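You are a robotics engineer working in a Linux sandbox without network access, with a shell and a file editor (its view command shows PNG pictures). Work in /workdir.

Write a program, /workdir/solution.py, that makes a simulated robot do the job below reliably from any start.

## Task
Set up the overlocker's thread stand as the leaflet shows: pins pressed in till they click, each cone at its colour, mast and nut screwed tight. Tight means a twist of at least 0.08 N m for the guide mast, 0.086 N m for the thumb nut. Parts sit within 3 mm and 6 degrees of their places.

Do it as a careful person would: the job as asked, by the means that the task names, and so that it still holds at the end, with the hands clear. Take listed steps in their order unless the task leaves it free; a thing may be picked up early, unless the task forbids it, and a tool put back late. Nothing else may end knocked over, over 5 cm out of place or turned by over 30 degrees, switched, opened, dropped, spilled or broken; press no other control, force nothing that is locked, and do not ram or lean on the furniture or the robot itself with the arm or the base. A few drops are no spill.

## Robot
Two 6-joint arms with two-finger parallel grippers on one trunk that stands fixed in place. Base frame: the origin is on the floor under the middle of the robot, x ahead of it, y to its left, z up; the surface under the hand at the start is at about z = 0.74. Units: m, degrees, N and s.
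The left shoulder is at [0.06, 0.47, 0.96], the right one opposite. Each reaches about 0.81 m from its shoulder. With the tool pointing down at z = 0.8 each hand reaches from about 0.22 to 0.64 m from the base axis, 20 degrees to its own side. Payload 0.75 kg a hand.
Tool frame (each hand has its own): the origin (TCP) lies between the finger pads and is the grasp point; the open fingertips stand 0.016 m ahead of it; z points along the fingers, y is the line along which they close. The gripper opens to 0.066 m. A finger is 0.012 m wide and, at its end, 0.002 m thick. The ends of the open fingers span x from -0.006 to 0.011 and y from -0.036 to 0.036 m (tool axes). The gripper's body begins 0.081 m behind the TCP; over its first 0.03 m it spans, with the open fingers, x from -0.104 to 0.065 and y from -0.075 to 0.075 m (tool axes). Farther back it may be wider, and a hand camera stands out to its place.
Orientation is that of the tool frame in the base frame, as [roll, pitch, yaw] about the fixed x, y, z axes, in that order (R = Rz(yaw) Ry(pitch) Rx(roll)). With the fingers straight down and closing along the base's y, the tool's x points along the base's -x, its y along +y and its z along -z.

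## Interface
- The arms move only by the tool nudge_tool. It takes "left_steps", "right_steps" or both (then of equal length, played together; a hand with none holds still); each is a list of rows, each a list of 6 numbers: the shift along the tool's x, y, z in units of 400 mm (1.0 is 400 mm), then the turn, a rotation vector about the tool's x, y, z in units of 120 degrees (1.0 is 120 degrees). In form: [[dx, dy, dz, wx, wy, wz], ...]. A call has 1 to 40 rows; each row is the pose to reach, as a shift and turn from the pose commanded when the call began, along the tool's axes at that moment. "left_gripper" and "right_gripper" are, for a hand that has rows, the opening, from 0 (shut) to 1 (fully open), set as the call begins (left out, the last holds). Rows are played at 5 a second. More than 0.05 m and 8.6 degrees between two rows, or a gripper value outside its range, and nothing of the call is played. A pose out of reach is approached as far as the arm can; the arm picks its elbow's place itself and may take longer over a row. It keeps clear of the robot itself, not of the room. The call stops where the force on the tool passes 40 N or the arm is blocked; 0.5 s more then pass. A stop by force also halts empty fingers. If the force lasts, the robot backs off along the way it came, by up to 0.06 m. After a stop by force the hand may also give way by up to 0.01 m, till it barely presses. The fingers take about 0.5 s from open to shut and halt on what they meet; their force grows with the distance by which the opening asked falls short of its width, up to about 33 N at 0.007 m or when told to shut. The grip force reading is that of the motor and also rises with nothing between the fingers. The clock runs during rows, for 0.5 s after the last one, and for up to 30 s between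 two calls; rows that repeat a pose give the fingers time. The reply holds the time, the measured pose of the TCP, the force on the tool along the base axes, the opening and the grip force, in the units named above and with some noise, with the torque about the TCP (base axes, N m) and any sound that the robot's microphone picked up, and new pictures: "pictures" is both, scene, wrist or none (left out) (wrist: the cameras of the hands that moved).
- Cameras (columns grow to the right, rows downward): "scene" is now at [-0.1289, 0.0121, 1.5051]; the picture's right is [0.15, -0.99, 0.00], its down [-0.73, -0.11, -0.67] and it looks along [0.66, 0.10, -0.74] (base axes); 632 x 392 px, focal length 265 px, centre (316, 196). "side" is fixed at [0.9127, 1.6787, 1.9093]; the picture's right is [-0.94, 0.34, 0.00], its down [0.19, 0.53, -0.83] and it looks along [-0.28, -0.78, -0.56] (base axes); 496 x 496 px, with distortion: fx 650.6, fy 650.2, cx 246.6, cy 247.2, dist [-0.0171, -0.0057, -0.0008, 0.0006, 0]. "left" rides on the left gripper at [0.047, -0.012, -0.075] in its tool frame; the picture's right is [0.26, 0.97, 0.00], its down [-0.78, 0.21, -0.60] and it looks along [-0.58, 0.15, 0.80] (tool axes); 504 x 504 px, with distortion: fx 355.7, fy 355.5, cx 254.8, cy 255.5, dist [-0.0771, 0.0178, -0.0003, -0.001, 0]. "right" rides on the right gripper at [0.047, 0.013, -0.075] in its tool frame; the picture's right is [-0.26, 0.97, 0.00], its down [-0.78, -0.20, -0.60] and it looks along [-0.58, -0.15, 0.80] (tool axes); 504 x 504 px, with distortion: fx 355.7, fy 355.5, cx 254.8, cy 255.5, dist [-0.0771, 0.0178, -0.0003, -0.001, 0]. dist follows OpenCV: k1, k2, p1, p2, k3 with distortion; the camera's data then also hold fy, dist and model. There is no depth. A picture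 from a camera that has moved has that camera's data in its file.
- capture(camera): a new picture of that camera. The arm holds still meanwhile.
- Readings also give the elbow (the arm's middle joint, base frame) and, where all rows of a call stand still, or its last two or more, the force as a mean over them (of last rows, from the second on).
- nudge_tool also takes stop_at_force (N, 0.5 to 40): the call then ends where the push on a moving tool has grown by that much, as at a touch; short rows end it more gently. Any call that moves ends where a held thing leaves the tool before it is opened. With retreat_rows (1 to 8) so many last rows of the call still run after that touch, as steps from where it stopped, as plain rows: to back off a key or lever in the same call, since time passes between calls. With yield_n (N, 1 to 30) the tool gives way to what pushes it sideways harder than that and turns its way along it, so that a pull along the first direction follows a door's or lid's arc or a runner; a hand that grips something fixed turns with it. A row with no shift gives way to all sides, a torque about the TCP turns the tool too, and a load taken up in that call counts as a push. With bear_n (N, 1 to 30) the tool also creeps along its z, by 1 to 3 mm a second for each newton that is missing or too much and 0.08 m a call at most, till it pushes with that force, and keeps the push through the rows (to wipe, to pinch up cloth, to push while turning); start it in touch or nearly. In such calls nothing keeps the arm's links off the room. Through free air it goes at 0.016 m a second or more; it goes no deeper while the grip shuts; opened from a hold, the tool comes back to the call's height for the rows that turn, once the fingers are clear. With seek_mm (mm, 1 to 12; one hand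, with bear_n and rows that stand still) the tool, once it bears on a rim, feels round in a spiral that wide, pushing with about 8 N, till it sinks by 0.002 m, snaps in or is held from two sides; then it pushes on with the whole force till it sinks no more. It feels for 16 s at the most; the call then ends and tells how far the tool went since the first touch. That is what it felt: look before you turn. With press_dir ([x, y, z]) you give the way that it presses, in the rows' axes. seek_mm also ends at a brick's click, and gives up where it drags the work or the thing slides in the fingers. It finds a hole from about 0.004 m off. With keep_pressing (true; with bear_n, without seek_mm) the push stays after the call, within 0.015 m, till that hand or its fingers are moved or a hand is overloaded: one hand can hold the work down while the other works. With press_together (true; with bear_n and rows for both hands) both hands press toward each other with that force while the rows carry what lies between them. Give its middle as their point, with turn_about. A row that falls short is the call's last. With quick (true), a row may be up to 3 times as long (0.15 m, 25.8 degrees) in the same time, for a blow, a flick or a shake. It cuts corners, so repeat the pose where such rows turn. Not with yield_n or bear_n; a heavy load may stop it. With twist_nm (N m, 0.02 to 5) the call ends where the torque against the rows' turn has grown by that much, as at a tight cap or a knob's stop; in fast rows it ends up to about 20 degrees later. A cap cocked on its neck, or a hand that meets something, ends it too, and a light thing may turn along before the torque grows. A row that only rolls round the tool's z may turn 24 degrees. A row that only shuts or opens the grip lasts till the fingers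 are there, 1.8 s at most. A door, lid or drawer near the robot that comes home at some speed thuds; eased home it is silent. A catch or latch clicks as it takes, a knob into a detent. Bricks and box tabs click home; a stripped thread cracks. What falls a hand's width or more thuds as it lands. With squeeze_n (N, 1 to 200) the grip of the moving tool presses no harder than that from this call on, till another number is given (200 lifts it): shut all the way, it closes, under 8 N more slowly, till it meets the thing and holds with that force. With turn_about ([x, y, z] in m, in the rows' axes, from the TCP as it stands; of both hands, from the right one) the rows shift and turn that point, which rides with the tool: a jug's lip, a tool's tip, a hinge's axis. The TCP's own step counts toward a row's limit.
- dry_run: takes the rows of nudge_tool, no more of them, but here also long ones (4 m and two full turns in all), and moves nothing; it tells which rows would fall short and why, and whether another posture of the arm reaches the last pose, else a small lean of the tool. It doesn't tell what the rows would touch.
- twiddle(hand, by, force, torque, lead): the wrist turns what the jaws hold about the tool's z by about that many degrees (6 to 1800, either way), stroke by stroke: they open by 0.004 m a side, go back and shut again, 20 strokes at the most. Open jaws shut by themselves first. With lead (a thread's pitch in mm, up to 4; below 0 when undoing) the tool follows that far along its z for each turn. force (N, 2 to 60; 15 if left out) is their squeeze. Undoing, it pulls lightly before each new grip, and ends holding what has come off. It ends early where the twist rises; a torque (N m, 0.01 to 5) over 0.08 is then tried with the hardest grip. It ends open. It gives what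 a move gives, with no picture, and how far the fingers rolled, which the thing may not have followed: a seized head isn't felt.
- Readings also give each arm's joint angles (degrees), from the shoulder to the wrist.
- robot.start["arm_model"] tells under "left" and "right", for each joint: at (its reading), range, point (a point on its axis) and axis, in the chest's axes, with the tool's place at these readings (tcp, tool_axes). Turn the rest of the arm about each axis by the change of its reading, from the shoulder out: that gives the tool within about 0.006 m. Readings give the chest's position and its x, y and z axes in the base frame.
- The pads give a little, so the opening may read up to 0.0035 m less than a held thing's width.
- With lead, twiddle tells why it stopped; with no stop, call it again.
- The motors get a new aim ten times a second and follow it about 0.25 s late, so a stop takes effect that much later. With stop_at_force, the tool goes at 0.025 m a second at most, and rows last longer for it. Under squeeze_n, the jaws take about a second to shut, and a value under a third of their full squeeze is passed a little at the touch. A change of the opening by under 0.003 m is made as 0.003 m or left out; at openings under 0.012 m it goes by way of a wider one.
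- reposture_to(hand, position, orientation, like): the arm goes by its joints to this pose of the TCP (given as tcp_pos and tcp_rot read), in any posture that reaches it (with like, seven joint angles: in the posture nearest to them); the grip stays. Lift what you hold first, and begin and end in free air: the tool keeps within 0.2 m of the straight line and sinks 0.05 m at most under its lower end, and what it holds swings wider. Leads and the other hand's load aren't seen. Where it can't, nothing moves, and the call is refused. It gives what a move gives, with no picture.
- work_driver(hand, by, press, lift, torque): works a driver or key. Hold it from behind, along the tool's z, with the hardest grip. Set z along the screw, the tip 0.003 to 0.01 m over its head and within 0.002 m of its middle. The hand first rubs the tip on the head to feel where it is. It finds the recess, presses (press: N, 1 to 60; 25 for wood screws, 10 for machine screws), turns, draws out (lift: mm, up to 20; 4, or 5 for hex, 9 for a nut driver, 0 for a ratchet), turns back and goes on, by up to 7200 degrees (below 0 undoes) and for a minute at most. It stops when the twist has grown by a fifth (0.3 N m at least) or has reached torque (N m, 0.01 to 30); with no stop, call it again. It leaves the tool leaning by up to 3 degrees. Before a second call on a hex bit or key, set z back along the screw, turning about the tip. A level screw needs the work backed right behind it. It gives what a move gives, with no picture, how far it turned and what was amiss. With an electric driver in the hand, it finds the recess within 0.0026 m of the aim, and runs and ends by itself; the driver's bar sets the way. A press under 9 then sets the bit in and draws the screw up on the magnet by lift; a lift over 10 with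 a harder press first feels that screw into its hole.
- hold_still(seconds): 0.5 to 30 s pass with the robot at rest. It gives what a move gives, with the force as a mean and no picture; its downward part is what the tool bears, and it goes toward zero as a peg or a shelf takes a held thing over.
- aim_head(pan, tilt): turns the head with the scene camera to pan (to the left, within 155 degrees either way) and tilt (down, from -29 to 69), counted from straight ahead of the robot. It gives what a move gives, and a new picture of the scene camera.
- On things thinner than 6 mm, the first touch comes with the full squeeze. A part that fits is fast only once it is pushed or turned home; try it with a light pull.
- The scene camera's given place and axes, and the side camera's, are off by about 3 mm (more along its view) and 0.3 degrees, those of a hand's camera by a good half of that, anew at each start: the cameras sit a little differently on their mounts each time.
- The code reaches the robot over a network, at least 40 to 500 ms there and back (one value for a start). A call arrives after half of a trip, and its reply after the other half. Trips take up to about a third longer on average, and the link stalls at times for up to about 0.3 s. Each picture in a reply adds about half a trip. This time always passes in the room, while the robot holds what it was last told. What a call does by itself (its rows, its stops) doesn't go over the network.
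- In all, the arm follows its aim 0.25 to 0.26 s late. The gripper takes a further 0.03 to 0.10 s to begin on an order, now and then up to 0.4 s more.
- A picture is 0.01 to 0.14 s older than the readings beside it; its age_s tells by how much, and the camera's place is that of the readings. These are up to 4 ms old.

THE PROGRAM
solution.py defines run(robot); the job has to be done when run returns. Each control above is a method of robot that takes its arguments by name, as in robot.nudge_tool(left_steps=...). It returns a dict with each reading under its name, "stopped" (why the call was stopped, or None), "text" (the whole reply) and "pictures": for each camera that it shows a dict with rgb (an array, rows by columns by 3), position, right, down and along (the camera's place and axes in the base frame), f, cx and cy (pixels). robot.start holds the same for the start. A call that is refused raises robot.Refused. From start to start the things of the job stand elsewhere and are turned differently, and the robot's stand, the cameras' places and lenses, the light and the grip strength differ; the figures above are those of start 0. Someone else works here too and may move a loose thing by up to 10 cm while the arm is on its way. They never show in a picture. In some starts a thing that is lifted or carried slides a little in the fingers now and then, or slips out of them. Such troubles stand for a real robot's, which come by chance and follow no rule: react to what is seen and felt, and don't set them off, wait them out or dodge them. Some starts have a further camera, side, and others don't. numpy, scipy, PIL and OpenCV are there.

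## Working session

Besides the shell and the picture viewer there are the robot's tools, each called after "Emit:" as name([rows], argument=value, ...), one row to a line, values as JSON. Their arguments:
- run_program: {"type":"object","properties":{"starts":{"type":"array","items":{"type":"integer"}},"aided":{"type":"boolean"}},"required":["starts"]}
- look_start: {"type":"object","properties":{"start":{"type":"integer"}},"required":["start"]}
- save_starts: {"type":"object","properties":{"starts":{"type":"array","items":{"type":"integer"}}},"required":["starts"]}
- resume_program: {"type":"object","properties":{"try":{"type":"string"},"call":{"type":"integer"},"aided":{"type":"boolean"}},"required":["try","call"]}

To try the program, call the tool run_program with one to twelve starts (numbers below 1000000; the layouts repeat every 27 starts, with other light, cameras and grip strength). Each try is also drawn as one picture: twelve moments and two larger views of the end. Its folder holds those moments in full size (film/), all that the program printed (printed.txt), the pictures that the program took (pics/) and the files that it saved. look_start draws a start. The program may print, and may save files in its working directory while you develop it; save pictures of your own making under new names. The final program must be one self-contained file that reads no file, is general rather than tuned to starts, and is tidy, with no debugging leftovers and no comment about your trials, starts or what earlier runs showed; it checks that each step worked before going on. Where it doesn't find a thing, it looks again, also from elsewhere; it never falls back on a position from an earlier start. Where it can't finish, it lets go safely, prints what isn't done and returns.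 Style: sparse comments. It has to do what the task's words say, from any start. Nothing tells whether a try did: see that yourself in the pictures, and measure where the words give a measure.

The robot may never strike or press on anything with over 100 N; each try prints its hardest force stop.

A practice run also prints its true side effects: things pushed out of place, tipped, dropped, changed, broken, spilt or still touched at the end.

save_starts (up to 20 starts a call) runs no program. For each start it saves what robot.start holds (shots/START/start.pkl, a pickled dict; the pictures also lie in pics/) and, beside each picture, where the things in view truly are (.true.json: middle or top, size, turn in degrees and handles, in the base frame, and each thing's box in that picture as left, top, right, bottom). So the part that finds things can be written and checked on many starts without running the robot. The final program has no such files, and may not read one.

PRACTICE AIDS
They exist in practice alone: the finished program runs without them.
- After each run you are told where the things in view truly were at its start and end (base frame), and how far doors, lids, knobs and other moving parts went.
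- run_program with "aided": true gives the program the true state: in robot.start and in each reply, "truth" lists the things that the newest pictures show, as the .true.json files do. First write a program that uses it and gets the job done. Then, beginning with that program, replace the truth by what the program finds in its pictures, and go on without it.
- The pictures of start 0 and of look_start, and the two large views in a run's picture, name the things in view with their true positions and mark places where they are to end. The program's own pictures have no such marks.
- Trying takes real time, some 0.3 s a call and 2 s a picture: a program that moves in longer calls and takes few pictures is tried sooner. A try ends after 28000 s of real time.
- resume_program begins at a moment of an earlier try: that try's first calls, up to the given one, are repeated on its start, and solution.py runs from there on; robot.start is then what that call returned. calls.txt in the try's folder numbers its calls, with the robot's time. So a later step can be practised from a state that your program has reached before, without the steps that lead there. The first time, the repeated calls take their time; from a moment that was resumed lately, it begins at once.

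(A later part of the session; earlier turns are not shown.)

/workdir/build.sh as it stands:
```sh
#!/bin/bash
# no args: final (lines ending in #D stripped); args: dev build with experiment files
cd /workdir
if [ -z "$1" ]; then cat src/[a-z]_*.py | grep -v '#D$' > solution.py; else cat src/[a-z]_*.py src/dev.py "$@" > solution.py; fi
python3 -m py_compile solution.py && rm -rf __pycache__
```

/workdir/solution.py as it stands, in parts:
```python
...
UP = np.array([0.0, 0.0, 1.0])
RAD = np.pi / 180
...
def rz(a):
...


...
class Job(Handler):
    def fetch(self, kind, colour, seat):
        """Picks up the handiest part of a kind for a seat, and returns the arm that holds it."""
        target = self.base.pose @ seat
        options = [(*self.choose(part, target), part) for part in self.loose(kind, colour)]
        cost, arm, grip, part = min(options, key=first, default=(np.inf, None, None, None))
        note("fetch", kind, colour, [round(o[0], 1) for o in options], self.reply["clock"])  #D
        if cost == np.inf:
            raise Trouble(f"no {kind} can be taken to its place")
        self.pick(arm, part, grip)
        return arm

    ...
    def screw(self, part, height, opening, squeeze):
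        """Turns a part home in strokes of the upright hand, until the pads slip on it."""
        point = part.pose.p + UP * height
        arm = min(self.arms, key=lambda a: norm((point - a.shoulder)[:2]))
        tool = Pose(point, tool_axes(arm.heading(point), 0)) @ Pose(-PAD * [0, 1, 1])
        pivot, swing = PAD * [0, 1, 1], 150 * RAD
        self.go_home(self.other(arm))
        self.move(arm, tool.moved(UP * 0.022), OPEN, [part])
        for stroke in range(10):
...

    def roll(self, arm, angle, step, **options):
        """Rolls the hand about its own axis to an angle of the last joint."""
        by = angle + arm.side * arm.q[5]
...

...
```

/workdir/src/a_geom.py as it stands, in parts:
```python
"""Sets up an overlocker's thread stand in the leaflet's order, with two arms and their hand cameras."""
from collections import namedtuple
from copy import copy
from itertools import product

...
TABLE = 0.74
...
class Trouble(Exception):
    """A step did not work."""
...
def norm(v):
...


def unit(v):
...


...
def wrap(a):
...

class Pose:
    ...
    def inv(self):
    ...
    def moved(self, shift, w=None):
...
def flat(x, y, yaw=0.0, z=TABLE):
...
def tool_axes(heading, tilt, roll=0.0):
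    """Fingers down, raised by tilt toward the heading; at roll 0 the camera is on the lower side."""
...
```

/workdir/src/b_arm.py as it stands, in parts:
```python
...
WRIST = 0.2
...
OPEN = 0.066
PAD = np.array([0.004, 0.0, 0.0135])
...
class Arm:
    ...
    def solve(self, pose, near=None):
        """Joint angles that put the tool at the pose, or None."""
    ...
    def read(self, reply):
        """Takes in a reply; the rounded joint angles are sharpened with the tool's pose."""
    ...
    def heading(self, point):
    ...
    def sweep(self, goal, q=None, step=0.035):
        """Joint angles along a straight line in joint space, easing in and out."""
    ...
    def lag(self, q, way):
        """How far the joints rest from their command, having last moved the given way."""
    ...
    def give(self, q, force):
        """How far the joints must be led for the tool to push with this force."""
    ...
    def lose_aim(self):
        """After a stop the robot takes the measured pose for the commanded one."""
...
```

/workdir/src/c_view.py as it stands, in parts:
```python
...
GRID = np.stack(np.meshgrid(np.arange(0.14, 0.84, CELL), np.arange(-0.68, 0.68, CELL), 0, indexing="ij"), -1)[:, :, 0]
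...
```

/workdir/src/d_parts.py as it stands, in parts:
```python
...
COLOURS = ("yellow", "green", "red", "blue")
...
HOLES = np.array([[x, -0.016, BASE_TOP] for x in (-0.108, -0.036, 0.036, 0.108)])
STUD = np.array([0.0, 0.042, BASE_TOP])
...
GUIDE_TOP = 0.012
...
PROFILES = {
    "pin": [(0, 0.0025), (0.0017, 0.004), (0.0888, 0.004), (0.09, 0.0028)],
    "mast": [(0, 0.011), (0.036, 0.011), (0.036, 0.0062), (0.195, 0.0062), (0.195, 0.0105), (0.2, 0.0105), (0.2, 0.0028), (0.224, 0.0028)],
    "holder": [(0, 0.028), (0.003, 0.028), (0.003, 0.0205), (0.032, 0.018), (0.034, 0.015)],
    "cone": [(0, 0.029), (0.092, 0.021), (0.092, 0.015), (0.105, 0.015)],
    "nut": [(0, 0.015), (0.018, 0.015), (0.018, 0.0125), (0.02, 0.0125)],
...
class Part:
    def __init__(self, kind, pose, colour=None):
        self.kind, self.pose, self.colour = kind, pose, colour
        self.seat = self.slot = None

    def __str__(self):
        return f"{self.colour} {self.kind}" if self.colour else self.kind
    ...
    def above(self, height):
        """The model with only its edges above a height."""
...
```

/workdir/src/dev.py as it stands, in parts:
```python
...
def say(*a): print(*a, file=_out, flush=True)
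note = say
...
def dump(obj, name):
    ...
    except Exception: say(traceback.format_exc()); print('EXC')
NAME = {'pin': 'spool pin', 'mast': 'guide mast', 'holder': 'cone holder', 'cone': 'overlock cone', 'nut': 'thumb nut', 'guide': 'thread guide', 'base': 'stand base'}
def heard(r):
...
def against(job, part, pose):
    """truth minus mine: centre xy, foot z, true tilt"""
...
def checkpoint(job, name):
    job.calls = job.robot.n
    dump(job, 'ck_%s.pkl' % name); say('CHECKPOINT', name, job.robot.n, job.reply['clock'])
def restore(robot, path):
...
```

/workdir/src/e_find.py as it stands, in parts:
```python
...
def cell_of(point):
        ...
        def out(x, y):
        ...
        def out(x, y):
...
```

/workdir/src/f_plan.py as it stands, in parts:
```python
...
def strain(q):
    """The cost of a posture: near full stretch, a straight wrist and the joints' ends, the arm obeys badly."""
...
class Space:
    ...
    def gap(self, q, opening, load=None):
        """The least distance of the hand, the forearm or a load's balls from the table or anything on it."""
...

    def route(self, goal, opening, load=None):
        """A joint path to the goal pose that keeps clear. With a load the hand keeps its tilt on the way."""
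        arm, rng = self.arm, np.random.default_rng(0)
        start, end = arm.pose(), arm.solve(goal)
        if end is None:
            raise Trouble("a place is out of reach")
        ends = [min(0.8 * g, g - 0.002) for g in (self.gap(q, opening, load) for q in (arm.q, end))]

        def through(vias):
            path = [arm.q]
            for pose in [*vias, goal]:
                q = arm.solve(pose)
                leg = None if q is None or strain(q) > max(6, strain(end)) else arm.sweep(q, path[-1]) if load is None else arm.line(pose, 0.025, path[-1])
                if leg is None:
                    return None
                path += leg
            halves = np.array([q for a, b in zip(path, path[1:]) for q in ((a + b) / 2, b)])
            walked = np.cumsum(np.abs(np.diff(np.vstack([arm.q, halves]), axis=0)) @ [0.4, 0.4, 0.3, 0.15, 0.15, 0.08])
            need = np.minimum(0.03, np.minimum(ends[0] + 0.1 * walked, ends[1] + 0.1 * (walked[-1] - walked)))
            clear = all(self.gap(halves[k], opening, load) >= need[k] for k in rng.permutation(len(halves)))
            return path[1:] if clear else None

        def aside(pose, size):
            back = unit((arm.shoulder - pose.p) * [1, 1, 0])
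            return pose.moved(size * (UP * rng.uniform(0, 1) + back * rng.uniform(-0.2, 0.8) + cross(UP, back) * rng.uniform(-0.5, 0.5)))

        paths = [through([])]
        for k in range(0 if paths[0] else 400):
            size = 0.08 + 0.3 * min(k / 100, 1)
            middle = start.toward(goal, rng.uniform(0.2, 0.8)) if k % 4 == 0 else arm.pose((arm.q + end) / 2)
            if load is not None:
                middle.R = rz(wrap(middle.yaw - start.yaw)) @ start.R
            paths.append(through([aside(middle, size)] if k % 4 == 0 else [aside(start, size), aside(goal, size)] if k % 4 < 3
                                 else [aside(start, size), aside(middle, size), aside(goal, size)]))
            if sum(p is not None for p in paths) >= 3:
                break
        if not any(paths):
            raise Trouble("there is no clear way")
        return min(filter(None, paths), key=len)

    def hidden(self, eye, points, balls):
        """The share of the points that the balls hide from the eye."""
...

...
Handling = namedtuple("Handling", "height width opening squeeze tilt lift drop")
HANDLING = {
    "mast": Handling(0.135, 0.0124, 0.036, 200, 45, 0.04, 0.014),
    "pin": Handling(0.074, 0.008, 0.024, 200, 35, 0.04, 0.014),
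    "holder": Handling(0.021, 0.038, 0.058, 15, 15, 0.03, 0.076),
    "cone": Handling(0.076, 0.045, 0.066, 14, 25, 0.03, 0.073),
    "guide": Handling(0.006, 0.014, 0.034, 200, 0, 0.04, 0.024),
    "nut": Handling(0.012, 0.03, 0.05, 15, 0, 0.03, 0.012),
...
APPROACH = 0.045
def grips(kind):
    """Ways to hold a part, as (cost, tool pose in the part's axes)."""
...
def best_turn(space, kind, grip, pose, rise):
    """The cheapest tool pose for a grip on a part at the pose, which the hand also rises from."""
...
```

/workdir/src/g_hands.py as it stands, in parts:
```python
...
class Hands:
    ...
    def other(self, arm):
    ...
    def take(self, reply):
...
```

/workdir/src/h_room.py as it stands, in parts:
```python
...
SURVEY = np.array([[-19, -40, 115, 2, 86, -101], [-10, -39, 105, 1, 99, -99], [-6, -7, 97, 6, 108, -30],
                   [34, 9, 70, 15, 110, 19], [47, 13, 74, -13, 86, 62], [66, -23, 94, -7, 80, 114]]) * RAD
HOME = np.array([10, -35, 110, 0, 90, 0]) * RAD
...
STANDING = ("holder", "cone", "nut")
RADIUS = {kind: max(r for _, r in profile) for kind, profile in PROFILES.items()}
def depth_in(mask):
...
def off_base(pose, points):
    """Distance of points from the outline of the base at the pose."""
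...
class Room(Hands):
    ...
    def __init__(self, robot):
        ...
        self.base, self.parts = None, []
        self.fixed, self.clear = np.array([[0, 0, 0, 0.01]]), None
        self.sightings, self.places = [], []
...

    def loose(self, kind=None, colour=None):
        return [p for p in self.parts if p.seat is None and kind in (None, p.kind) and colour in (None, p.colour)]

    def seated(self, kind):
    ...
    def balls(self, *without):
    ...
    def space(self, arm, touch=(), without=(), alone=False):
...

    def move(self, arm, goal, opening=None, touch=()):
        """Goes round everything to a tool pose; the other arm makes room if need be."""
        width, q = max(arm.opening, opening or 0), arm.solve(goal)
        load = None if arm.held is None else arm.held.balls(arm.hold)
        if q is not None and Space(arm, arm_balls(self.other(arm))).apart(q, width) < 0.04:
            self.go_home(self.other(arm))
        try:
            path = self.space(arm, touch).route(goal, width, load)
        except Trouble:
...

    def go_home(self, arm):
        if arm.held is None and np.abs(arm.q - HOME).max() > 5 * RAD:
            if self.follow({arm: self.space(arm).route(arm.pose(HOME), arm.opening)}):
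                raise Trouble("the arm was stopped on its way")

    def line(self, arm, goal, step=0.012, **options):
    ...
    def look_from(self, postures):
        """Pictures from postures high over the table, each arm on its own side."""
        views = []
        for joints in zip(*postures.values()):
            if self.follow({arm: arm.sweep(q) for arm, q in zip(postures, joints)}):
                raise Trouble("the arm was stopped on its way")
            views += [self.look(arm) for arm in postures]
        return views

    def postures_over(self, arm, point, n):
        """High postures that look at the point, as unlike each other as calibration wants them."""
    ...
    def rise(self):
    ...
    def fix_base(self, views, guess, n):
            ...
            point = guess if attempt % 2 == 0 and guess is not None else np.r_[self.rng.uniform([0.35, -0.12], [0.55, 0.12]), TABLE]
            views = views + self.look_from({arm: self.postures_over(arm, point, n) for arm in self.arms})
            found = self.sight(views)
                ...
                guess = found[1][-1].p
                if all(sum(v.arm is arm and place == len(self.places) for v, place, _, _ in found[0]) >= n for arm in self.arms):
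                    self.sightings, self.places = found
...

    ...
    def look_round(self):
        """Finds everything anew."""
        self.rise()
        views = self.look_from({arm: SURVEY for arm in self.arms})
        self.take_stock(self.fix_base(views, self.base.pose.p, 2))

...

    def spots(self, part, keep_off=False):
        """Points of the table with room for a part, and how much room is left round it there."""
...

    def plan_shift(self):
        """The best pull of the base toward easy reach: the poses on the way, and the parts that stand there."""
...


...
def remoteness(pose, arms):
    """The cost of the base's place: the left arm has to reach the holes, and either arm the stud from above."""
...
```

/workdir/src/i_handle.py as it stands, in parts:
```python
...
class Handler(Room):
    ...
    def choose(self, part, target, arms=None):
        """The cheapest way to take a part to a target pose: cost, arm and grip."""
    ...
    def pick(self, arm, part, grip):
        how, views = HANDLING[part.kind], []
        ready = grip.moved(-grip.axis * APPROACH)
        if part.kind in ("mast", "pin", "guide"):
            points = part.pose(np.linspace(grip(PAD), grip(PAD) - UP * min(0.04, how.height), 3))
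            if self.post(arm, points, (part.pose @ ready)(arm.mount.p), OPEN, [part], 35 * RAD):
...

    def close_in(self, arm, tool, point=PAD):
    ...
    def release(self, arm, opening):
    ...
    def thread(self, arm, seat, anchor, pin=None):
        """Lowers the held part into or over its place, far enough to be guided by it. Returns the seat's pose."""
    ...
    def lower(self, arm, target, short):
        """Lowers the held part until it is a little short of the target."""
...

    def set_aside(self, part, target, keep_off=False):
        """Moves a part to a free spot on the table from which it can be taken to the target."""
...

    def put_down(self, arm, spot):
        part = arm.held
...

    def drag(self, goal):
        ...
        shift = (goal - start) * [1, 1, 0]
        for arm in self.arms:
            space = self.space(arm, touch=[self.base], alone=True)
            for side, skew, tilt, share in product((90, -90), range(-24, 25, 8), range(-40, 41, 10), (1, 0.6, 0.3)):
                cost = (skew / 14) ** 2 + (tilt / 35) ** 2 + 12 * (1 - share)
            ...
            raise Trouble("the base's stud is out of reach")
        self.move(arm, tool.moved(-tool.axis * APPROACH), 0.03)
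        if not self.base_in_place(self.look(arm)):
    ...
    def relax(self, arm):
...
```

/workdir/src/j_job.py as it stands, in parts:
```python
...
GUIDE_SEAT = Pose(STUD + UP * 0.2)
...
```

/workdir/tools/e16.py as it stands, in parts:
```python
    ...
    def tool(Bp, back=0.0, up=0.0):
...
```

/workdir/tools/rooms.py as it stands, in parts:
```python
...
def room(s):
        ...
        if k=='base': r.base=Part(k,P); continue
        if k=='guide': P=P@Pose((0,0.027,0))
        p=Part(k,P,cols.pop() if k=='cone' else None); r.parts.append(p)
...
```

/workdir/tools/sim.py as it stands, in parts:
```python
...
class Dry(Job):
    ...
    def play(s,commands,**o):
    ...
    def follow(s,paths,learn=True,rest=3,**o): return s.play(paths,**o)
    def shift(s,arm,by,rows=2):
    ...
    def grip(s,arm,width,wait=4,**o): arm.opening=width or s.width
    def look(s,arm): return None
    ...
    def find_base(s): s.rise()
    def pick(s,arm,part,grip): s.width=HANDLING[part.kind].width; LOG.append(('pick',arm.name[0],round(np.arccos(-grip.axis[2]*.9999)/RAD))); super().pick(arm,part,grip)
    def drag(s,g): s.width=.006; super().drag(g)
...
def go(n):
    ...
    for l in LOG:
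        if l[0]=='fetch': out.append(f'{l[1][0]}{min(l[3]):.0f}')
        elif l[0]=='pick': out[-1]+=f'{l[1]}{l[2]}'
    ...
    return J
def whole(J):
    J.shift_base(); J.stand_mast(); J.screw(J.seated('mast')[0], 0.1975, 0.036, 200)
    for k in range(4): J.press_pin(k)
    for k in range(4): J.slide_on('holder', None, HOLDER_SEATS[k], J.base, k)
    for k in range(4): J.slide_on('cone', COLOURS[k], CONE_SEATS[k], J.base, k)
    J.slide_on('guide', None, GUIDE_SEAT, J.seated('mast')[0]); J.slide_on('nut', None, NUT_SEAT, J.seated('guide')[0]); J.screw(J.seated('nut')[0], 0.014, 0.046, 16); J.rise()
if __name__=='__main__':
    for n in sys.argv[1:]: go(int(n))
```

```bash
cd /workdir && python3 - <<'E'
def sub(f,a,b,n=1):
    s=open(f).read(); assert a in s,(f,a); open(f,'w').write(s.replace(a,b,n))
s=open('src/f_plan.py').read()
a=s.index('    def route'); b=s.index('    def hidden')
s=s[:a]+'''    def route(self, goal, opening, load=None):
        """A joint path to the goal pose that keeps clear. With a load the hand keeps its tilt on the way."""
        arm, rng = self.arm, np.random.default_rng(0)
        ends = [arm.q, arm.solve(goal)]
        if ends[1] is None or self.gap(ends[1], opening, load) < 0:
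            raise Trouble("a place is out of reach")
        margins = [min(0.8 * g, g - 0.002) for g in (self.gap(q, opening, load) for q in ends)]

        def far(a, b):
            return np.abs(a - b) @ [0.4, 0.4, 0.3, 0.15, 0.15, 0.08]

        def leg(a, b):
            path = arm.sweep(b, a) if load is None else arm.line(arm.pose(b), 0.025, a)
            if path is None or far(path[-1], b) > 0.001:
                return None
            for q in rng.permutation([q for u, v in zip([a] + path, path) for q in ((u + v) / 2, v)]):
                need = min(0.03, *(margin + 0.08 * far(q, end) for margin, end in zip(margins, ends)))
                if q[2] > max(145 * RAD, ends[0][2], ends[1][2]) or self.gap(q, opening, load) < need:
                    return None
            return path

        def shortened(vias):
            for k in range(len(vias) - 1, 0, -1):
                if path := leg(vias[0], vias[k]):
                    return path + shortened(vias[k:])
            return []

        if path := leg(*ends):
            return path
        trees = [[ends[:1]], [ends[1:]]]
        for k in range(3000):
            side = int(len(trees[0]) > len(trees[1])) if k % 3 else k % 2
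            vias = trees[side][int(len(trees[side]) * rng.uniform() ** 2)]
            pose = arm.pose(vias[-1])
            back = unit((arm.shoulder - pose.p) * [1, 1, 0]) * 0.02 + UP * 0.04 - pose.axis * 0.02
            q = arm.solve(pose.moved((back + rng.normal(0, 0.04, 3)) * rng.uniform(0.4, 2), UP * rng.normal(0, min(k / 100, 0.5))))
            if q is not None and strain(q) < max(6, strain(vias[-1])) and leg(vias[-1], q):
                trees[side].append(vias + [q])
                for rest in sorted(trees[1 - side], key=lambda rest: far(rest[-1], q) + 0.1 * len(rest))[:3]:
                    chain = (vias + [q] + rest[::-1])[::1 - 2 * side]
                    if leg(q, rest[-1]) and (path := shortened(chain)) and far(path[-1], ends[1]) < 0.001:
                        return path
        raise Trouble("there is no clear way")

'''+s[b:]
s=s.replace('"guide": Handling(0.006,','"guide": Handling(0.008,')
open('src/f_plan.py','w').write(s)
s=open('src/h_room.py').read()
a=s.index('    def move('); b=s.index('    def go_home')
s=s[:a]+'''    def move(self, arm, goal, opening=None, touch=()):
        """Goes round everything to a tool pose."""
        load = None if arm.held is None else arm.held.balls(arm.hold)
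        path = self.space(arm, touch).route(goal, max(arm.opening, opening or 0), load)
        if self.follow({arm: path}, **({} if opening is None else {arm.name + "_gripper": opening / OPEN})):
            raise Trouble("the arm was stopped on its way")

'''+s[b:]
s=s.replace('''            if self.follow({arm: self.space(arm).route(arm.pose(HOME), arm.opening)}):
                raise Trouble("the arm was stopped on its way")
''','''            self.move(arm, arm.pose(HOME))
''')
open('src/h_room.py','w').write(s)
sub('src/i_handle.py','''        ready = grip.moved(-grip.axis * APPROACH)
''','''        ready = grip.moved(-grip.axis * APPROACH)
        self.go_home(self.other(arm))
''')
sub('src/i_handle.py','''        self.move(arm, tool.moved(-tool.axis * APPROACH), 0.03)''','''        self.go_home(self.other(arm))
        self.move(arm, tool.moved(-tool.axis * APPROACH), 0.03)''')
E
cat > /tmp/t4.py <<'E'
import sys; sys.path.insert(0,'/workdir/tools')
from sim import *
for n in sys.argv[1:]:
    J=go(int(n)); g=J.loose('guide')
    if not g: continue
    g=g[0]; a=J.left; T=J.base.pose@GUIDE_SEAT
    print('guide',g.pose.p,g.pose.yaw/RAD,T.p,T.yaw/RAD)
    here, there = J.space(a, touch=[g], alone=True), J.space(a, without=[g], alone=True)
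    G=grips('guide')
    for k in range(0,len(G),19):
        print(' pick ',np.array([best_turn(here,'guide',gr,g.pose,.04)[0] for c,gr in G[k:k+19]]).round())
        print(' place',np.array([best_turn(there,'guide',gr,T,.044)[0] for c,gr in G[k:k+19]]).round())
E
export OMP_NUM_THREADS=1 OPENBLAS_NUM_THREADS=1; python3 /tmp/t4.py 6 16
```

```text
6 0.49/0.60 Ah0l15 D0r20cm m1l35 p1l25 p1l25 p1l25 p0l25 h0l5 h3l35 h3r5 h2r35 c1r35 c0r25 c1r15 c0r15 ginf  !! no guide can be taken to its place @slide_on/fetch 15s
guide [0.3  0.34 0.73] 37.0 [0.34 0.06 0.96] -75.40907255862204
 pick  [inf inf inf inf inf inf inf inf inf inf inf inf inf inf inf inf inf inf inf]
 place [6. 4. 2. 2. 1. 1. 0. 0. 0. 0. 0. 0. 0. 0. 1. 1. 1. 1. 1.]
 pick  [inf inf inf inf inf inf inf inf inf inf inf inf inf inf inf inf inf inf inf]
 place [ 1.  0.  0.  0.  0.  0.  0.  0.  0.  1.  1.  2.  2.  3.  5.  8. 11. inf inf]
 pick  [inf inf inf inf inf inf inf inf inf inf inf inf inf inf inf inf inf inf inf]
 place [inf inf inf inf  5.  1.  0.  0.  0.  0.  0.  0.  0.  0.  0.  0.  1.  3.  4.]
 pick  [inf inf inf inf inf inf inf inf inf inf inf inf inf inf inf inf inf inf inf]
 place [ 1.  1.  1.  1.  1.  1.  2.  2.  2.  3.  6. inf inf inf inf inf inf inf inf]
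 pick  [inf inf inf inf inf inf inf inf inf inf inf inf inf inf inf inf inf inf inf]
 place [inf inf inf inf inf inf  4.  1.  0.  0.  0.  0.  0.  0.  0.  0.  1.  3.  5.]
 pick  [inf inf inf inf inf inf inf inf inf inf inf inf inf inf inf inf inf inf inf]
 place [ 1.  1.  1.  1.  2.  2.  2.  3.  5. 14. inf inf inf inf inf inf inf inf inf]
16 0.48/0.70 D2l12cm m1l35 p1l25 p1l25 p1l25 p0l25 h0l15 h3l35 h3r35 h4r35 c3l45 c3r45 c1r35 c0r25 g7l1 n16 An0r5 n0l5   12s
```

```bash
cd /workdir && sed -i "s/if k=='guide': P=P@Pose((0,0.027,0))/if k=='guide': P=P@Pose((0,0.027,t['centre'][2]-0.006-P.p[2]))/" tools/rooms.py && cat > src/j_job.py <<'E'
# ---------------------------------------------------------------- the job

SEATS = {
    "mast": [Pose(STUD)],
    "pin": [Pose(hole - UP * 0.014) for hole in HOLES],
    "holder": [Pose(hole) for hole in HOLES],
    "cone": [Pose(hole + UP * 0.003) for hole in HOLES],
    "guide": [Pose(STUD + UP * 0.2)],
    "nut": [Pose(STUD + UP * (0.2 + GUIDE_TOP))],
}
# Height of the grip, opening and squeeze for screwing.
SCREWS = {"mast": (0.1975, 0.036, 200), "nut": (0.014, 0.046, 16)}


class Job(Handler):
    def shift_base(self):
        """Clears the way and pulls the base to where the arms can work on it from above."""
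        for _ in range(4):
            poses, in_way = self.plan_shift()
            note("shift", round(remoteness(self.base.pose, self.arms), 1), poses and round(remoteness(poses[-1], self.arms), 1), [str(p) for p in in_way], self.reply["clock"])  #D
            if not poses or remoteness(self.base.pose, self.arms) < remoteness(poses[-1], self.arms) + 1.5:
                return
            lane = np.min([off_base(pose, GRID) for pose in poses], 0) < 0.012
            for part in in_way:
                self.set_aside(part, poses[-1] @ SEATS[part.kind][COLOURS.index(part.colour) if part.colour else 0], lane)
            self.drag(poses[-1](STUD))
            self.find_base()

    def fetch(self, kind):
        """Picks up a part for the open seat that is hardest to serve. Returns the arm and the seat's number."""
        for last in (False, True):
            options = []
            for slot, seat in enumerate(SEATS[kind]):
                if slot not in self.seated(kind):
                    parts = self.loose(kind, COLOURS[slot] if kind == "cone" else None)
                    if not parts:
                        raise Trouble(f"a {kind} is not to be seen")
                    options.append(min([(*self.choose(part, self.base.pose @ seat), part, slot, parts) for part in parts], key=first))
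            cost, arm, grip, part, slot, parts = max(options, key=first)
            note("fetch", kind, slot, [round(float(cost), 1)], self.reply["clock"])  #D
            if cost < 9 or last or kind not in STANDING:
                break
            target = self.base.pose @ SEATS[kind][slot]
            self.set_aside(min(parts, key=lambda p: self.choose(p, None)[0] + 10 * norm(p.pose.p - target.p)), target)
        if cost == np.inf:
            raise Trouble(f"no {kind} can be taken to its place")
        self.pick(arm, part, grip)
        return arm, slot

    def mount(self, kind):
        arm, slot = self.fetch(kind)
        part, seat = arm.held, SEATS[kind][slot]
        anchor = self.seated({"guide": "mast", "nut": "guide"}.get(kind)).get(0, self.base)
        target = self.thread(arm, seat, anchor, self.seated("pin")[slot] if kind == "holder" else None)
        if kind == "pin":
            self.press(arm, target)
        elif kind in SCREWS:
            self.shift(arm, UP * (target.p[2] + 0.005 - part.pose.p[2]), 3)
        else:
            self.lower(arm, target, 0.002)
        self.release(arm, HANDLING[kind].opening)
        part.seat, part.slot, part.pose = seat, slot, self.base.pose @ seat
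        self.look(arm)  #D
        note("  left", part, against(self, part, part.pose))  #D

    def press(self, arm, target):
        q = arm.q.copy()
        for force in (3, 6, 9, 12, 15, 18, 21):
            self.play({arm: [q - arm.lag(q, arm.way) + arm.give(q, -UP * force)] * 3})
            note("  press", force, (arm.held.pose.p - target.p) * 1e3, arm.force, heard(self.reply))  #D
            if "snap" in self.reply["text"] or self.reply["stopped"]:
                break
        self.relax(arm)

    def screw(self, part):
        """Turns a part home in strokes of the upright hand, until the pads slip on it."""
        height, opening, squeeze = SCREWS[part.kind]
        point = part.pose.p + UP * height
        arm = min(self.arms, key=lambda a: norm((point - a.shoulder)[:2]))
        tilt = np.clip((norm((point - arm.shoulder)[:2]) - 0.495) / WRIST, 0, 8 * RAD)
        tool = Pose(point, tool_axes(arm.heading(point), tilt)) @ Pose(-PAD * [0, 1, 1])
        pivot, swing = PAD * [0, 1, 1], 150 * RAD
        self.go_home(self.other(arm))
        self.move(arm, tool.moved(UP * 0.022), OPEN, [part])
        for stroke in range(10):
            self.roll(arm, -swing, 24 * RAD, **{arm.name + "_gripper": opening / OPEN})
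            miss = arm.pose()(pivot) - point
            if norm(miss[:2]) > 0.002 or not -0.006 < miss[2] < 0.002:
                self.close_in(arm, tool @ Pose(R=rz(-swing)), pivot)
            self.grip(arm, 0, 6, squeeze_n=squeeze)
            width = arm.opening
            stopped = self.roll(arm, swing, 10 * RAD, twist_nm=0.12)
            q5 = round(arm.q[5] / RAD)  #D
            if stopped:
                self.roll(arm, 8 * RAD - arm.side * arm.q[5], 4 * RAD)
            twist = self.reply[arm.name + "_moment"][2]
            note("  stroke", stroke, miss * 1e3, width, arm.opening, twist, q5, (arm.pose()(pivot) - point) * 1e3, bool(stopped))  #D
            self.grip(arm, opening, 2)
            self.look(arm)  #D
            note("    ", against(self, part, part.pose), [t["yaw"] for t in self.robot.truth if t["name"] in (NAME[part.kind], "thread guide")])  #D
            if stopped and twist > 0.14:
                break
        self.line(arm, arm.pose().moved(UP * 0.02))
        self.grip(arm, OPEN, 1)

    def roll(self, arm, angle, step, **options):
        """Rolls the hand about its own axis to an angle of the last joint."""
        by = angle + arm.side * arm.q[5]
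        n = int(abs(by) / step) + 1
        rows = [[0, 0, 0, 0, 0, by * min(k / n, 1) / (120 * RAD)] for k in range(1, n + 2)]
        stopped = self.take(self.robot.nudge_tool(**{arm.name + "_steps": rows}, **options))["stopped"]
        arm.aim = arm.aim @ Pose(R=rz(by))
        if stopped:
            arm.lose_aim()
        return stopped


E
python3 - <<'E'
s=open('/workdir/tools/sim.py').read()
a=s.index('def whole'); b=s.index("if __name__")
s=s[:a]+'''def whole(J):
    J.shift_base()
    for kind,seats in SEATS.items():
        for _ in seats: J.mount(kind)
        if kind in SCREWS: J.screw(J.seated(kind)[0])
    J.rise()
'''+s[b:]
s=s.replace("out.append(f'{l[1][0]}{min(l[3]):.0f}')","out.append(f'{l[1][0]}{min(l[3]):.0f}')")
open('/workdir/tools/sim.py','w').write(s)
E
cat > tools/simall.sh <<'E'
export OMP_NUM_THREADS=1 OPENBLAS_NUM_THREADS=1; cd /workdir
python3 tools/sim.py 0 1 2 3 4 5 6 7 8 9 10 11 12 13 > /tmp/s1.txt 2>&1 &
python3 tools/sim.py 14 15 16 17 18 19 20 21 22 23 24 25 26 > /tmp/s2.txt 2>&1; wait; cat /tmp/s1.txt /tmp/s2.txt
E
bash tools/simall.sh
```

```text
0 0.49/0.71 D0l6cm m1l35 p1l15 p1l25 p1l25 p0l25 h2l15 h2l5 h1l25 h1l15 cinf Ac0r25 c3r45 c1r35 c0l15 c0r25 g0l1 n9 An0r5 n0l5   23s
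1 0.58/0.50 Ah5l5 Ah7l25 An0r5 D0r16cm m2l45 p1l35 p1l25 p0l25 p1l35 h2r15 h2l15 h1r5 h0l5 c1r15 c2r35 c0r15 c0r15 g6l15 n1r5   29s
2 0.49/0.71 Ah0l15 D0l12cm m1l35 p2l45 p1l25 p1l25 p0l25 h10 Ah10r15 h10r45 h3l15 h1l25 h0l5 c17 Ac2r25 c3r45 c2l35 c1r35 c0r25 g1l10 n12 An0r5 n0l5   42s
3 0.56/0.61 Ah0r15 Ah0r5 D1r13cm m1l35 p5l55 p1l35 p1l35 p0l35 h3l35 h3r35 h2r15 h0r5 c3r45 c1r35 c1r15 c0r25 g3l25 n4r35   33s
4 0.49/0.66 Ah0l15 Ah1l5 D1l12cm m1l35 p1l25 p1l15 p1l25 p1l25 h2l15 h2l15 h0l5 h0l5 c4l45 c2r45 c1r25 c0r15 g0l1 n7r45   29s
5 0.49/0.69 D0l6cm m1l35 p1l25 p1l25 p1l25 p1l25 h2l15 h2l15 h3l35 h0r15 c8r55 c2r45 c1r35 c3r25 g2l5 n1l15   21s
6 0.49/0.60 Ah0l15 D0r20cm m1l35 p1l25 p1l25 p1l25 p0l25 h2l15 h3r5 h2r35 h2l35 c1r35 c1r15 c4r25 c0r15 g0l1 n4l25   25s
7 0.49/0.67 D4r18cm m1l35 p1l15 p1l25 p1l25 p0l25 h2l15 h2r35 h2l25 h1r15 c5r45 c1r35 c1r35 c0r15 g0l1 n8r45   18s
8 0.49/0.69 Ah2r15 D2r23cm D0l5cm m1l35 p1l35 p1l35 p1l25 p0l25 h2l15 h11 Ah1r5 h2l15 h11 Ah1r15 h0l15 h3r35 c4r45 c1r35 c1r35 c0r25 g0l1 n9r45   21s
9 0.68/0.73 Ah0l5 Ah0l15 Ah10r5 DinfNone0cm  !! the base's stud is out of reach @shift_base/drag/drag 10s
10 0.48/0.67 Ah3l5 Ah0r15 D1r15cm m1l35 p2l45 p1l25 p0l25 p0l25 h6l15 h3l15 h2l35 h0r15 cinf Ac2r15 c7r55 c1r35 c0r25 c0l25 g1l10 n10 An1r5 n1l15   36s
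11 0.50/0.65 Ah0l5 D1r18cm m1l35 p2l35 p1l35 p1l25 p1l25 h2l15 h2r15 h1r25 h0r15 c1r25 c2r35 c2r35 c0r25 g3l5 n6r45   28s
12 0.49/0.71 Ah0l5 D7l16cm m1l35 p1l25 p1l25 p1l25 p0l25 h2l15 h2l5 h6l45 h3r35 c9r55 c3r45 c1r35 c0r25 g0l1 n18 An0r5 n0l5   26s
13 0.65/0.53 Ah2r15 D8l13cm m0l35 p1l25 p1l35 p0l25 p0l25 h3l25 h3l15 h6r45 h0r5 c6r55 c7r45 c1r25 c0r25 g9l35 n1r15   33s
14 0.48/0.65 Ah1r15 Ah0l15 Ah0l5 D4r20cm m1l35 p1l25 p1l25 p1l25 p0l25 h2l15 h2l15 h2l15 h0l5 c3r45 c1r35 c1r25 c0r25 g0l1 n6r35   28s
15 0.49/0.62 Ah0l15 Ah1l25 Ah0l15 D0r12cm m1l35 p3l55 p1l25 p1l25 p1l25 h2r25 h3l15 h1l25 h0l15 c1r35 c1r25 c1l25 c0r15 g4l25 n4r35   34s
16 0.48/0.70 D2l12cm m1l35 p1l25 p1l25 p1l25 p0l25 h2l15 h3l35 h7l45 h0r15 c3r45 c3l45 c1r35 c0r25 g0l1 n16 An0r5 n0l5   21s
17 0.49/0.70 D0l12cm m1l35 p3l45 p1l25 p0l25 p0l25 h18 Ah18r15 h18l15 h3l15 hinf Ah1r25 h0r25 hinf Ah3r35 h0l15 cinf Ac1r15 cinf  !! no cone can be taken to its place @mount/fetch 41s
18 0.49/0.69 D0l5cm m1l35 p1l25 p1l25 p1l15 p1l25 h2l15 h2l5 h1l25 h0r15 c3r45 c1l35 c0r35 c0r15 g0l1 n11 An0r5 n0l5   24s
19 0.50/0.54 Ah13l5 Ah0r15 Ah0r5 Ah1r5 D2r27cm D0r4cm m1l35 p3l35 p1l35 p1l25 p0l25 h3l5 hinf Ah3r15 h3r5 h0l15 h0r5 c7r55 c3r45 c1r25 c0r15 g1l15 n2r15   48s
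20 0.49/0.70 D0l3cm m1l35 p1l25 p1l25 p1l25 p0l25 h2l15 h2l15 h3l35 h13 Ah5r35 h0l15 cinf Ac0r15 cinf  !! no cone can be taken to its place @mount/fetch 24s
21 0.50/0.59 Ah6r5 D0r18cm m1l35 p1l15 p1l25 p1l25 p0l25 h2r5 h2r15 h1l25 h1r25 c1r35 c1r25 c4r25 c0r25 g0l1 n3r25   19s
22 0.57/0.49 An0r5 D0l12cm m1l35 p1l25 p1l15 p1l25 p1l35 h3l25 h2l15 h1r15 h3r35 c1r15 c2r35 c0r15 c0r15 g3l10 n0r5   29s
23 0.52/0.49 Ah0r15 Ah8l5 D1r26cm m1l35 p4l45 p1l35 p1l25 p0l25 h3l5 h3r15 h1r5 h0l5 c2r35 c2r25 c1r25 c0r15 g3l15 n0r5   28s
24 0.48/0.74 Ah0l15 Ah0l15 D4l12cm m1l35 p1l25 p1l25 p1l25 p0l25 h2l15 h2l15 h20 Ah1r15 h0l15 h19 Ah20l55 h0l5 cinf Ac0r15 c3l45 c2r45 c0r35 c0l15 g0l1 n32 An0r5 n0l5   37s
25 0.49/0.70 m1l35 p1l25 p1l25 p1l15 p1l25 h2l15 h2l15 h0l5 h2l25 cinf Ac1r15 c4r45 c1r35 c0l15 c0r25 g0l1 n2l25   27s
26 0.49/0.70 Ah0l15 D4r12cm m1l35 p1l35 p1l35 p1l25 p1l25 h3r35 h4r35 h2l25 h0l5 c4r45 c2r35 c1r35 c1r25 g1l10 n14 An0r5 n0l5   28s
```

```bash
cd /workdir && python3 - <<'E'
def sub(f,a,b,n=1):
    s=open(f).read(); assert a in s,(f,a); open(f,'w').write(s.replace(a,b,n))
s=open('src/i_handle.py').read()
a=s.index('    def set_aside'); b=s.index('    def put_down')
s=s[:a]+'''    def plan_aside(self, part, target, keep_off=False):
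        """The best free spot on the table from which a part can be taken to the target: cost, arm, grip and spot."""
        home, best = part.pose, (np.inf, None, None, None)
        for yaw in target.yaw + np.array([0, -0.8, 0.8]) if part.kind == "guide" else [home.yaw]:
            points, room = self.spots(part, yaw, keep_off)
            rough = (np.maximum(0.04 - room, 0) / 0.012) ** 2
            for place in home.p, target.p:
                shoulder = min((arm.shoulder for arm in self.arms), key=lambda shoulder: norm(shoulder - place))
                rough += (np.maximum(abs(norm((points - shoulder)[:, :2]) - 0.44) - 0.1, 0) / 0.06) ** 2
            for _ in range(20):
                if rough.min(initial=np.inf) < best[0]:
                    k = np.argmin(rough)
                    spot = Pose(points[k], rz(yaw))
                    cost, arm, grip = self.choose(part, spot)
                    part.pose = spot
                    cost += 0.5 * rough[k] + self.choose(part, target)[0]
                    part.pose, best = home, min(best, (cost, arm, grip, spot), key=first)
                    rough[norm(points - spot.p) < 0.04] = np.inf
        return best

    def set_aside(self, part, cost, arm, grip, spot):
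        note("aside", part, round(cost, 1), arm and arm.name, spot and spot.p)  #D
        if cost == np.inf:
            raise Trouble(f"there is no free spot for the {part}")
        self.pick(arm, part, grip)
        self.put_down(arm, spot)

'''+s[b:]
s=s.replace("range(-40, 41, 10), (1, 0.6, 0.3))","range(-30, 51, 5), (1, 0.6, 0.3))")
open('src/i_handle.py','w').write(s)
s=open('src/h_room.py').read()
a=s.index('    def spots('); b=s.index('    def plan_shift')
s=s[:a]+'''    def spots(self, part, yaw, keep_off=False):
        """Points of the table with room for a part, and how much room is left round it there."""
        free = self.clear & (off_base(self.base.pose, GRID) > 0) & np.logical_not(keep_off)
        for other in self.loose():
            if other is not part and other.kind in STANDING:
                free &= norm((GRID - other.pose.p)[..., :2]) > RADIUS[other.kind]
        depth, points = depth_in(np.pad(free, 1))[1:-1, 1:-1], GRID[::3, ::3][free[::3, ::3]] + UP * TABLE
        room = np.min([depth[cell_of(points + ball[:3])] - ball[3] for ball in part.balls(Pose(R=rz(yaw))) if ball[2] < 0.01], 0)
        return points[room > 0.01], room[room > 0.01]

'''+s[b:]
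s=s.replace('''        for joints in zip(*postures.values()):
            if self.follow({arm: arm.sweep(q) for arm, q in zip(postures, joints)}):
                raise Trouble("the arm was stopped on its way")
''','''        for joints in zip(*postures.values()):
            paths = {arm: self.space(arm, alone=True).route(arm.pose(q), arm.opening) if self.base else arm.sweep(q)
                     for arm, q in zip(postures, joints)}
            if self.follow(paths):
                raise Trouble("the arm was stopped on its way")
''')
s=s.replace('''        views = self.look_from({arm: SURVEY for arm in self.arms})
''','''        views = self.look_from({arm: SURVEY for arm in self.free_arms()})
''')
s=s.replace("self.look_from({arm: self.postures_over(arm, point, n) for arm in self.arms})","self.look_from({arm: self.postures_over(arm, point, n) for arm in self.free_arms()})")
s=s.replace("for v, place, _, _ in found[0]) >= n for arm in self.arms):","for v, place, _, _ in found[0]) >= n for arm in self.free_arms()):")
s=s.replace('''    def loose(self''','''    def free_arms(self):
        return [arm for arm in self.arms if arm.held is None]

    def loose(self''')
s=s.replace('''        for arm in self.arms:
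            self.go_home(arm)
            if arm.held is None and arm.opening < OPEN - 0.002:''','''        for arm in sorted(self.free_arms(), key=lambda arm: -arm.pose().p[2]):
            self.go_home(arm)
            if arm.opening < OPEN - 0.002:''')
s=s.replace("        self.fixed, self.clear = np.array([[0, 0, 0, 0.01]]), None","        self.fixed, self.clear = np.array([[0, 0, 0, 0.01]]), None")
open('src/h_room.py','w').write(s)
sub('src/d_parts.py',"        self.seat = self.slot = None\n","        self.seat = self.slot = None\n        self.fast = False\n")
s=open('src/j_job.py').read()
s=s.replace('''                self.set_aside(part, poses[-1] @ SEATS[part.kind][COLOURS.index(part.colour) if part.colour else 0], lane)
''','''                seat = SEATS[part.kind][COLOURS.index(part.colour) if part.colour else 0]
                self.set_aside(part, *self.plan_aside(part, poses[-1] @ seat, lane))
''')
s=s.replace('''                return
            lane''','''                break
            lane''').replace('''            self.find_base()

''','''            self.find_base()
        self.base.fast = True

''')
a=s.index('    def fetch'); b=s.index('    def mount')
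s=s[:a]+'''    def fetch(self, kind):
        """Picks up a part for the open seat that is hardest to serve. Returns the arm that holds it."""
        options = []
        for slot, seat in enumerate(SEATS[kind]):
            if slot not in self.seated(kind):
                parts = self.loose(kind, COLOURS[slot] if kind == "cone" else None)
                if not parts:
                    raise Trouble(f"a {kind} is not to be seen")
                options.append(min([(*self.choose(part, self.base.pose @ seat), part, slot, parts) for part in parts], key=first))
        cost, arm, grip, part, slot, parts = max(options, key=first)
        note("fetch", kind, slot, [round(float(cost), 1)], self.reply["clock"])  #D
        if cost > 5 and kind not in ("mast", "pin"):
            target = self.base.pose @ SEATS[kind][slot]
            handy = min(parts, key=lambda p: self.choose(p, None)[0] + 10 * norm(p.pose.p - target.p))
            plan = self.plan_aside(handy, target)
            if plan[0] + 3 < cost:
                self.set_aside(part := handy, *plan)
                cost, arm, grip = self.choose(part, target)
                note("fetch", kind, slot, [round(float(cost), 1)], self.reply["clock"])  #D
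        if cost == np.inf:
            raise Trouble(f"no {kind} can be taken to its place")
        self.pick(arm, part, grip)
        part.slot = slot
        return arm

'''+s[b:]
s=s.replace('''        arm, slot = self.fetch(kind)
        part, seat = arm.held, SEATS[kind][slot]
''','''        arm = next((arm for arm in self.arms if arm.held), None) or self.fetch(kind)
        part, slot = arm.held, arm.held.slot
        seat = SEATS[kind][slot]
''').replace("part.seat, part.slot, part.pose = seat, slot, self.base.pose @ seat","part.seat, part.pose = seat, self.base.pose @ seat")
s=s.replace('''            if "snap" in self.reply["text"] or self.reply["stopped"]:
                break
''','''            arm.held.fast = "snap" in self.reply["text"]
            if arm.held.fast or self.reply["stopped"]:
                break
''')
s=s.replace('''        self.grip(arm, OPEN, 1)

    def roll''','''        self.grip(arm, OPEN, 1)
        part.fast = True

    def roll''')
s=s.rstrip('\n')+'''

    def next_step(self):
        """What is to be done next, as words and as a call; None when all is done."""
        if self.clear is None:
            return "find the parts", self.first_look
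        if not self.base.fast:
            return "bring the base into reach", self.shift_base
        for kind, seats in SEATS.items():
            seated = self.seated(kind)
            if len(seated) < len(seats):
                return f"put {kind} {len(seated) + 1} of {len(seats)} in its place", partial(self.mount, kind)
            if kind in SCREWS and not seated[0].fast:
                return f"screw the {kind} tight", partial(self.screw, seated[0])
        return None

    def recover(self):
        """Gets the hands free and finds everything anew."""
        for arm in self.arms:
            if arm.held and arm.held.kind not in ("mast", "pin"):
                self.put_away(arm)
        self.look_round()

    def put_away(self, arm):
        part = arm.held
        points, room = self.spots(part, part.pose.yaw)
        for k in np.argsort(norm(points - part.pose.p) - 3 * np.minimum(room, 0.04))[:200:5]:
            spot = Pose(points[k], rz(part.pose.yaw))
            if best_turn(self.space(arm, alone=True), part.kind, arm.hold.inv(), spot, 0.025)[0] < 6:
                self.go_home(self.other(arm))
                return self.put_down(arm, spot)
        raise Trouble(f"there is no free spot for the {part}")


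def run(robot):
    job, failures = Job(robot), Counter()
    while step := job.next_step():
        try:
            if job.upset:
                job.recover()
            job.upset = False
            step[1]()
        except Trouble as trouble:
            print(f"Trying to {step[0]}: {trouble}.")
            job.upset = True
            failures[step[0]] += 1
            if failures[step[0]] > 4:
                print(f"Not done: {step[0]}, and all that follows.")
                break
    job.rise()
'''
open('src/j_job.py','w').write(s)
sub('src/a_geom.py','from collections import namedtuple\nfrom copy import copy\n','from collections import Counter, namedtuple\nfrom copy import copy\nfrom functools import partial\n')
E
cat > tools/j1.py <<'E'
RESUME = None
def judge(J):
    rb = J.robot; T = {}
    for cam in ('left', 'right', 'scene', 'side'):
        try: r = rb.capture(camera=cam)
        except Exception: continue
        for t in r.get('truth', []): T[(t['name'], tuple(t['centre']))] = t
    b = rb.tbase
    if not b: return
    B = flat(*b['centre'][:2], b['yaw'] * RAD).inv(); out = []
    for t in sorted(T.values(), key=lambda t: t['name']):
        if t['name'] == 'stand base': continue
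        kind = [k for k, v in NAME.items() if v == t['name']]
        if not kind: continue
        kind = kind[0]; c = B(t['centre']); mid = [0, -0.027, 0.006] if kind == 'guide' else UP * PROFILES[kind][-1][0] / 2
        d = min((c - s(mid) for s in SEATS[kind]), key=norm) * 1e3
        out.append('%s%.0f,%.0f,%.0f/%d' % (kind[0], *d, t['tilt']) + ('y%.0f' % (wrap((t['yaw'] - b['yaw']) * RAD) / RAD) if kind == 'guide' else ''))
    say('JUDGE', ' '.join(out))
def main(robot):
    J = Job(robot) if RESUME is None else restore(robot, RESUME(robot) if callable(RESUME) else RESUME)
    failures, upset, n = Counter(), False, 0
    while step := J.next_step():
        try:
            if upset: J.recover()
            upset = False
            say('STEP', step[0]); step[1](); w = step[0].split()
            checkpoint(J, 'look' if w[0] == 'find' else 'shift' if w[0] == 'bring' else w[2] + 'T' if w[0] == 'screw' else w[1] + w[2])
        except Trouble as t:
            say('TROUBLE', step[0], ':', t, '@', '/'.join(f.name for f in traceback.extract_tb(t.__traceback__)[1:]), J.robot.n); upset = True; failures[step[0]] += 1
            if failures[step[0]] > 2: say('GIVEUP'); break
    else: say('DONE', J.reply['clock'])
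    judge(J); J.rise()
E
bash tools/simall.sh | grep -n "!!\|Error\|^9 \|^17\|^24\|^20\|^19"
```

```text
10:9 0.50/0.67 Ah0l5 Ah0l15 Ah8r15 D12r18cm D0l1cm m1l35 p1l25 p1l25 p1l25 p0l25 h2l15 h2l15 h4l35 h0r15 c5r45 c1r35 c6r45 c0r25 g2l1 n3l25   32s
18:17 0.49/0.70 D0l12cm m1l35 p3l45 p1l25 p0l25 p0l25 h18l15 h3l15 hinf Ah1r25 h0l15 h2r35 cinf Ac1r15 c0l25 cinf Ac1r15 c0l25 c3r45 c0r25 g1l10 n11 An0r5 n0l5   47s
20:19 0.50/0.54 Ah12l5 Ah0r15 Ah0r5 Ah1r5 D2r27cm D0r4cm m1l35 p3l35 p1l35 p1l25 p0l25 h3l5 hinf Ah3r15 h0l15 h3r5 h0r5 c7 Ac2r25 c0l25 c3r45 c1r25 c0r15 g1l15 n2r15   44s
21:20 0.49/0.70 D0l3cm m1l35 p1l25 p1l25 p1l25 p0l25 h2l15 h2l15 h3l35 h13 Ah5r35 h0l15 cinf Ac0r15 c0l25 cinf Ac1r15 c0l25 c9 Ac3r25 c2l15 c8 Ac0r25 c0l15 g1l5 n2l25   44s
25:24 0.48/0.74 Ah0l15 Ah0l15 D4l12cm m1l35 p1l25 p1l25 p1l25 p0l25 h2l15 h2l15 h20 Ah1r15 h0l15 h19l55 cinf Ac0r15 c0l15 c3l45 c2r45 c0r35 g0l1 n32 An0r5 n0l5   37s
```

```bash
cd /workdir && python3 - <<'E'
s=open('tools/j1.py').read()
s=s.replace("RESUME = None\n","")
s=s.replace("J = Job(robot) if RESUME is None else restore(robot, RESUME(robot) if callable(RESUME) else RESUME)","J = Job(robot) if not robot.start['clock'] > 1 else resume(robot)")
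s='''Part.fast = False
def resume(robot):
    import glob
    for f in sorted(glob.glob('/workdir/runs/*/ck_*.pkl'), reverse=True):
        t = f[:-4] + '.txt'
        if os.path.exists(t) and abs(float(open(t).read()) - robot.start['clock']) > 0.6: continue
        J = load(f)
        if abs(J.reply['clock'] - robot.start['clock']) < 0.6 and norm(np.array(J.reply['left_tcp_pos']) - robot.start.get('left_tcp_pos', J.reply['left_tcp_pos'])) < 0.002:
            say('RESUMED', f); J.robot = robot; robot.n = J.calls
            if '/028' in f: J.base.fast = J.seated('mast')[0].fast = True
            return J
    raise RuntimeError('no checkpoint at %s' % robot.start['clock'])
'''+s
open('tools/j1.py','w').write(s)
s=open('src/dev.py').read()
s=s.replace("    dump(job, 'ck_%s.pkl' % name);","    open('ck_%s.txt' % name, 'w').write(str(job.reply['clock'])); dump(job, 'ck_%s.pkl' % name);")
open('src/dev.py','w').write(s)
s=open('src/j_job.py').read()
s=s.replace('''    job, failures = Job(robot), Counter()
    while step := job.next_step():
        try:
            if job.upset:
                job.recover()
            job.upset = False
''','''    job, failures, upset = Job(robot), Counter(), False
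    while step := job.next_step():
        try:
            if upset:
                job.recover()
            upset = False
''').replace("job.upset = True","upset = True")
open('src/j_job.py','w').write(s)
E
./build.sh tools/j1.py; sed -n '527,530p' runs/028_start25/calls.txt
```

```text
527 846.4 s nudge_tool
528 848.6 s nudge_tool
529 848.8 s capture
530 856.1 s nudge_tool
```

Emit:
resume_program(try="028_start25", call=529, aided=true)

```text
start 25: the program ran to its end; ended at 848 s after 0 calls; force stops 1, the hardest at 46 N; side effects: none; picture: runs/029_start25/film.png
truly, at the start (base frame, m): stand base middle [0.37, 0.131, 0.756], turned -92.0 degrees; cone holder middle [0.216, 0.343, 0.757], turned 134.0 degrees; overlock cone middle [0.471, -0.226, 0.792], turned -124.0 degrees; cone holder middle [0.514, 0.205, 0.757], turned 18.0 degrees; overlock cone middle [0.425, -0.119, 0.792], turned -96.0 degrees; cone holder middle [0.236, 0.143, 0.757], turned 143.0 degrees; overlock cone middle [0.335, -0.295, 0.792], turned -170.0 degrees; cone holder middle [0.251, -0.028, 0.757], turned -85.0 degrees; overlock cone middle [0.55, -0.108, 0.792], turned 133.0 degrees; thread guide middle [0.343, 0.437, 0.758], turned -87.0 degrees; spool pin middle [0.522, 0.546, 0.791], turned -100.0 degrees; spool pin middle [0.515, 0.506, 0.791], turned -100.0 degrees; spool pin middle [0.508, 0.467, 0.791], turned -100.0 degrees; spool pin middle [0.502, 0.427, 0.791], turned -100.0 degrees; guide mast middle [0.494, 0.38, 0.858], turned -100.0 degrees; thumb nut middle [0.252, -0.131, 0.75], turned 57.0 degrees
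truly, at the end (base frame, m): stand base middle [0.37, 0.131, 0.756], turned -92.0 degrees; cone holder middle [0.216, 0.343, 0.757], turned 134.0 degrees; overlock cone middle [0.471, -0.226, 0.792], turned -124.0 degrees; cone holder middle [0.356, 0.167, 0.775], turned 59.0 degrees; overlock cone middle [0.425, -0.119, 0.792], turned -96.0 degrees; cone holder middle [0.363, 0.096, 0.844], turned 154.0 degrees; overlock cone middle [0.335, -0.295, 0.792], turned -170.0 degrees; cone holder middle [0.357, 0.238, 0.775], turned -106.0 degrees; overlock cone middle [0.55, -0.108, 0.792], turned 133.0 degrees; thread guide middle [0.343, 0.437, 0.758], turned -87.0 degrees; spool pin middle [0.355, 0.167, 0.789], turned 179.0 degrees; spool pin middle [0.352, 0.096, 0.789], turned -109.0 degrees; spool pin middle [0.357, 0.239, 0.789], turned -136.0 degrees; spool pin middle [0.351, 0.023, 0.789], turned 170.0 degrees; guide mast middle [0.412, 0.129, 0.87], turned 134.0 degrees; thumb nut middle [0.252, -0.131, 0.75], turned 57.0 degrees
EXC
```

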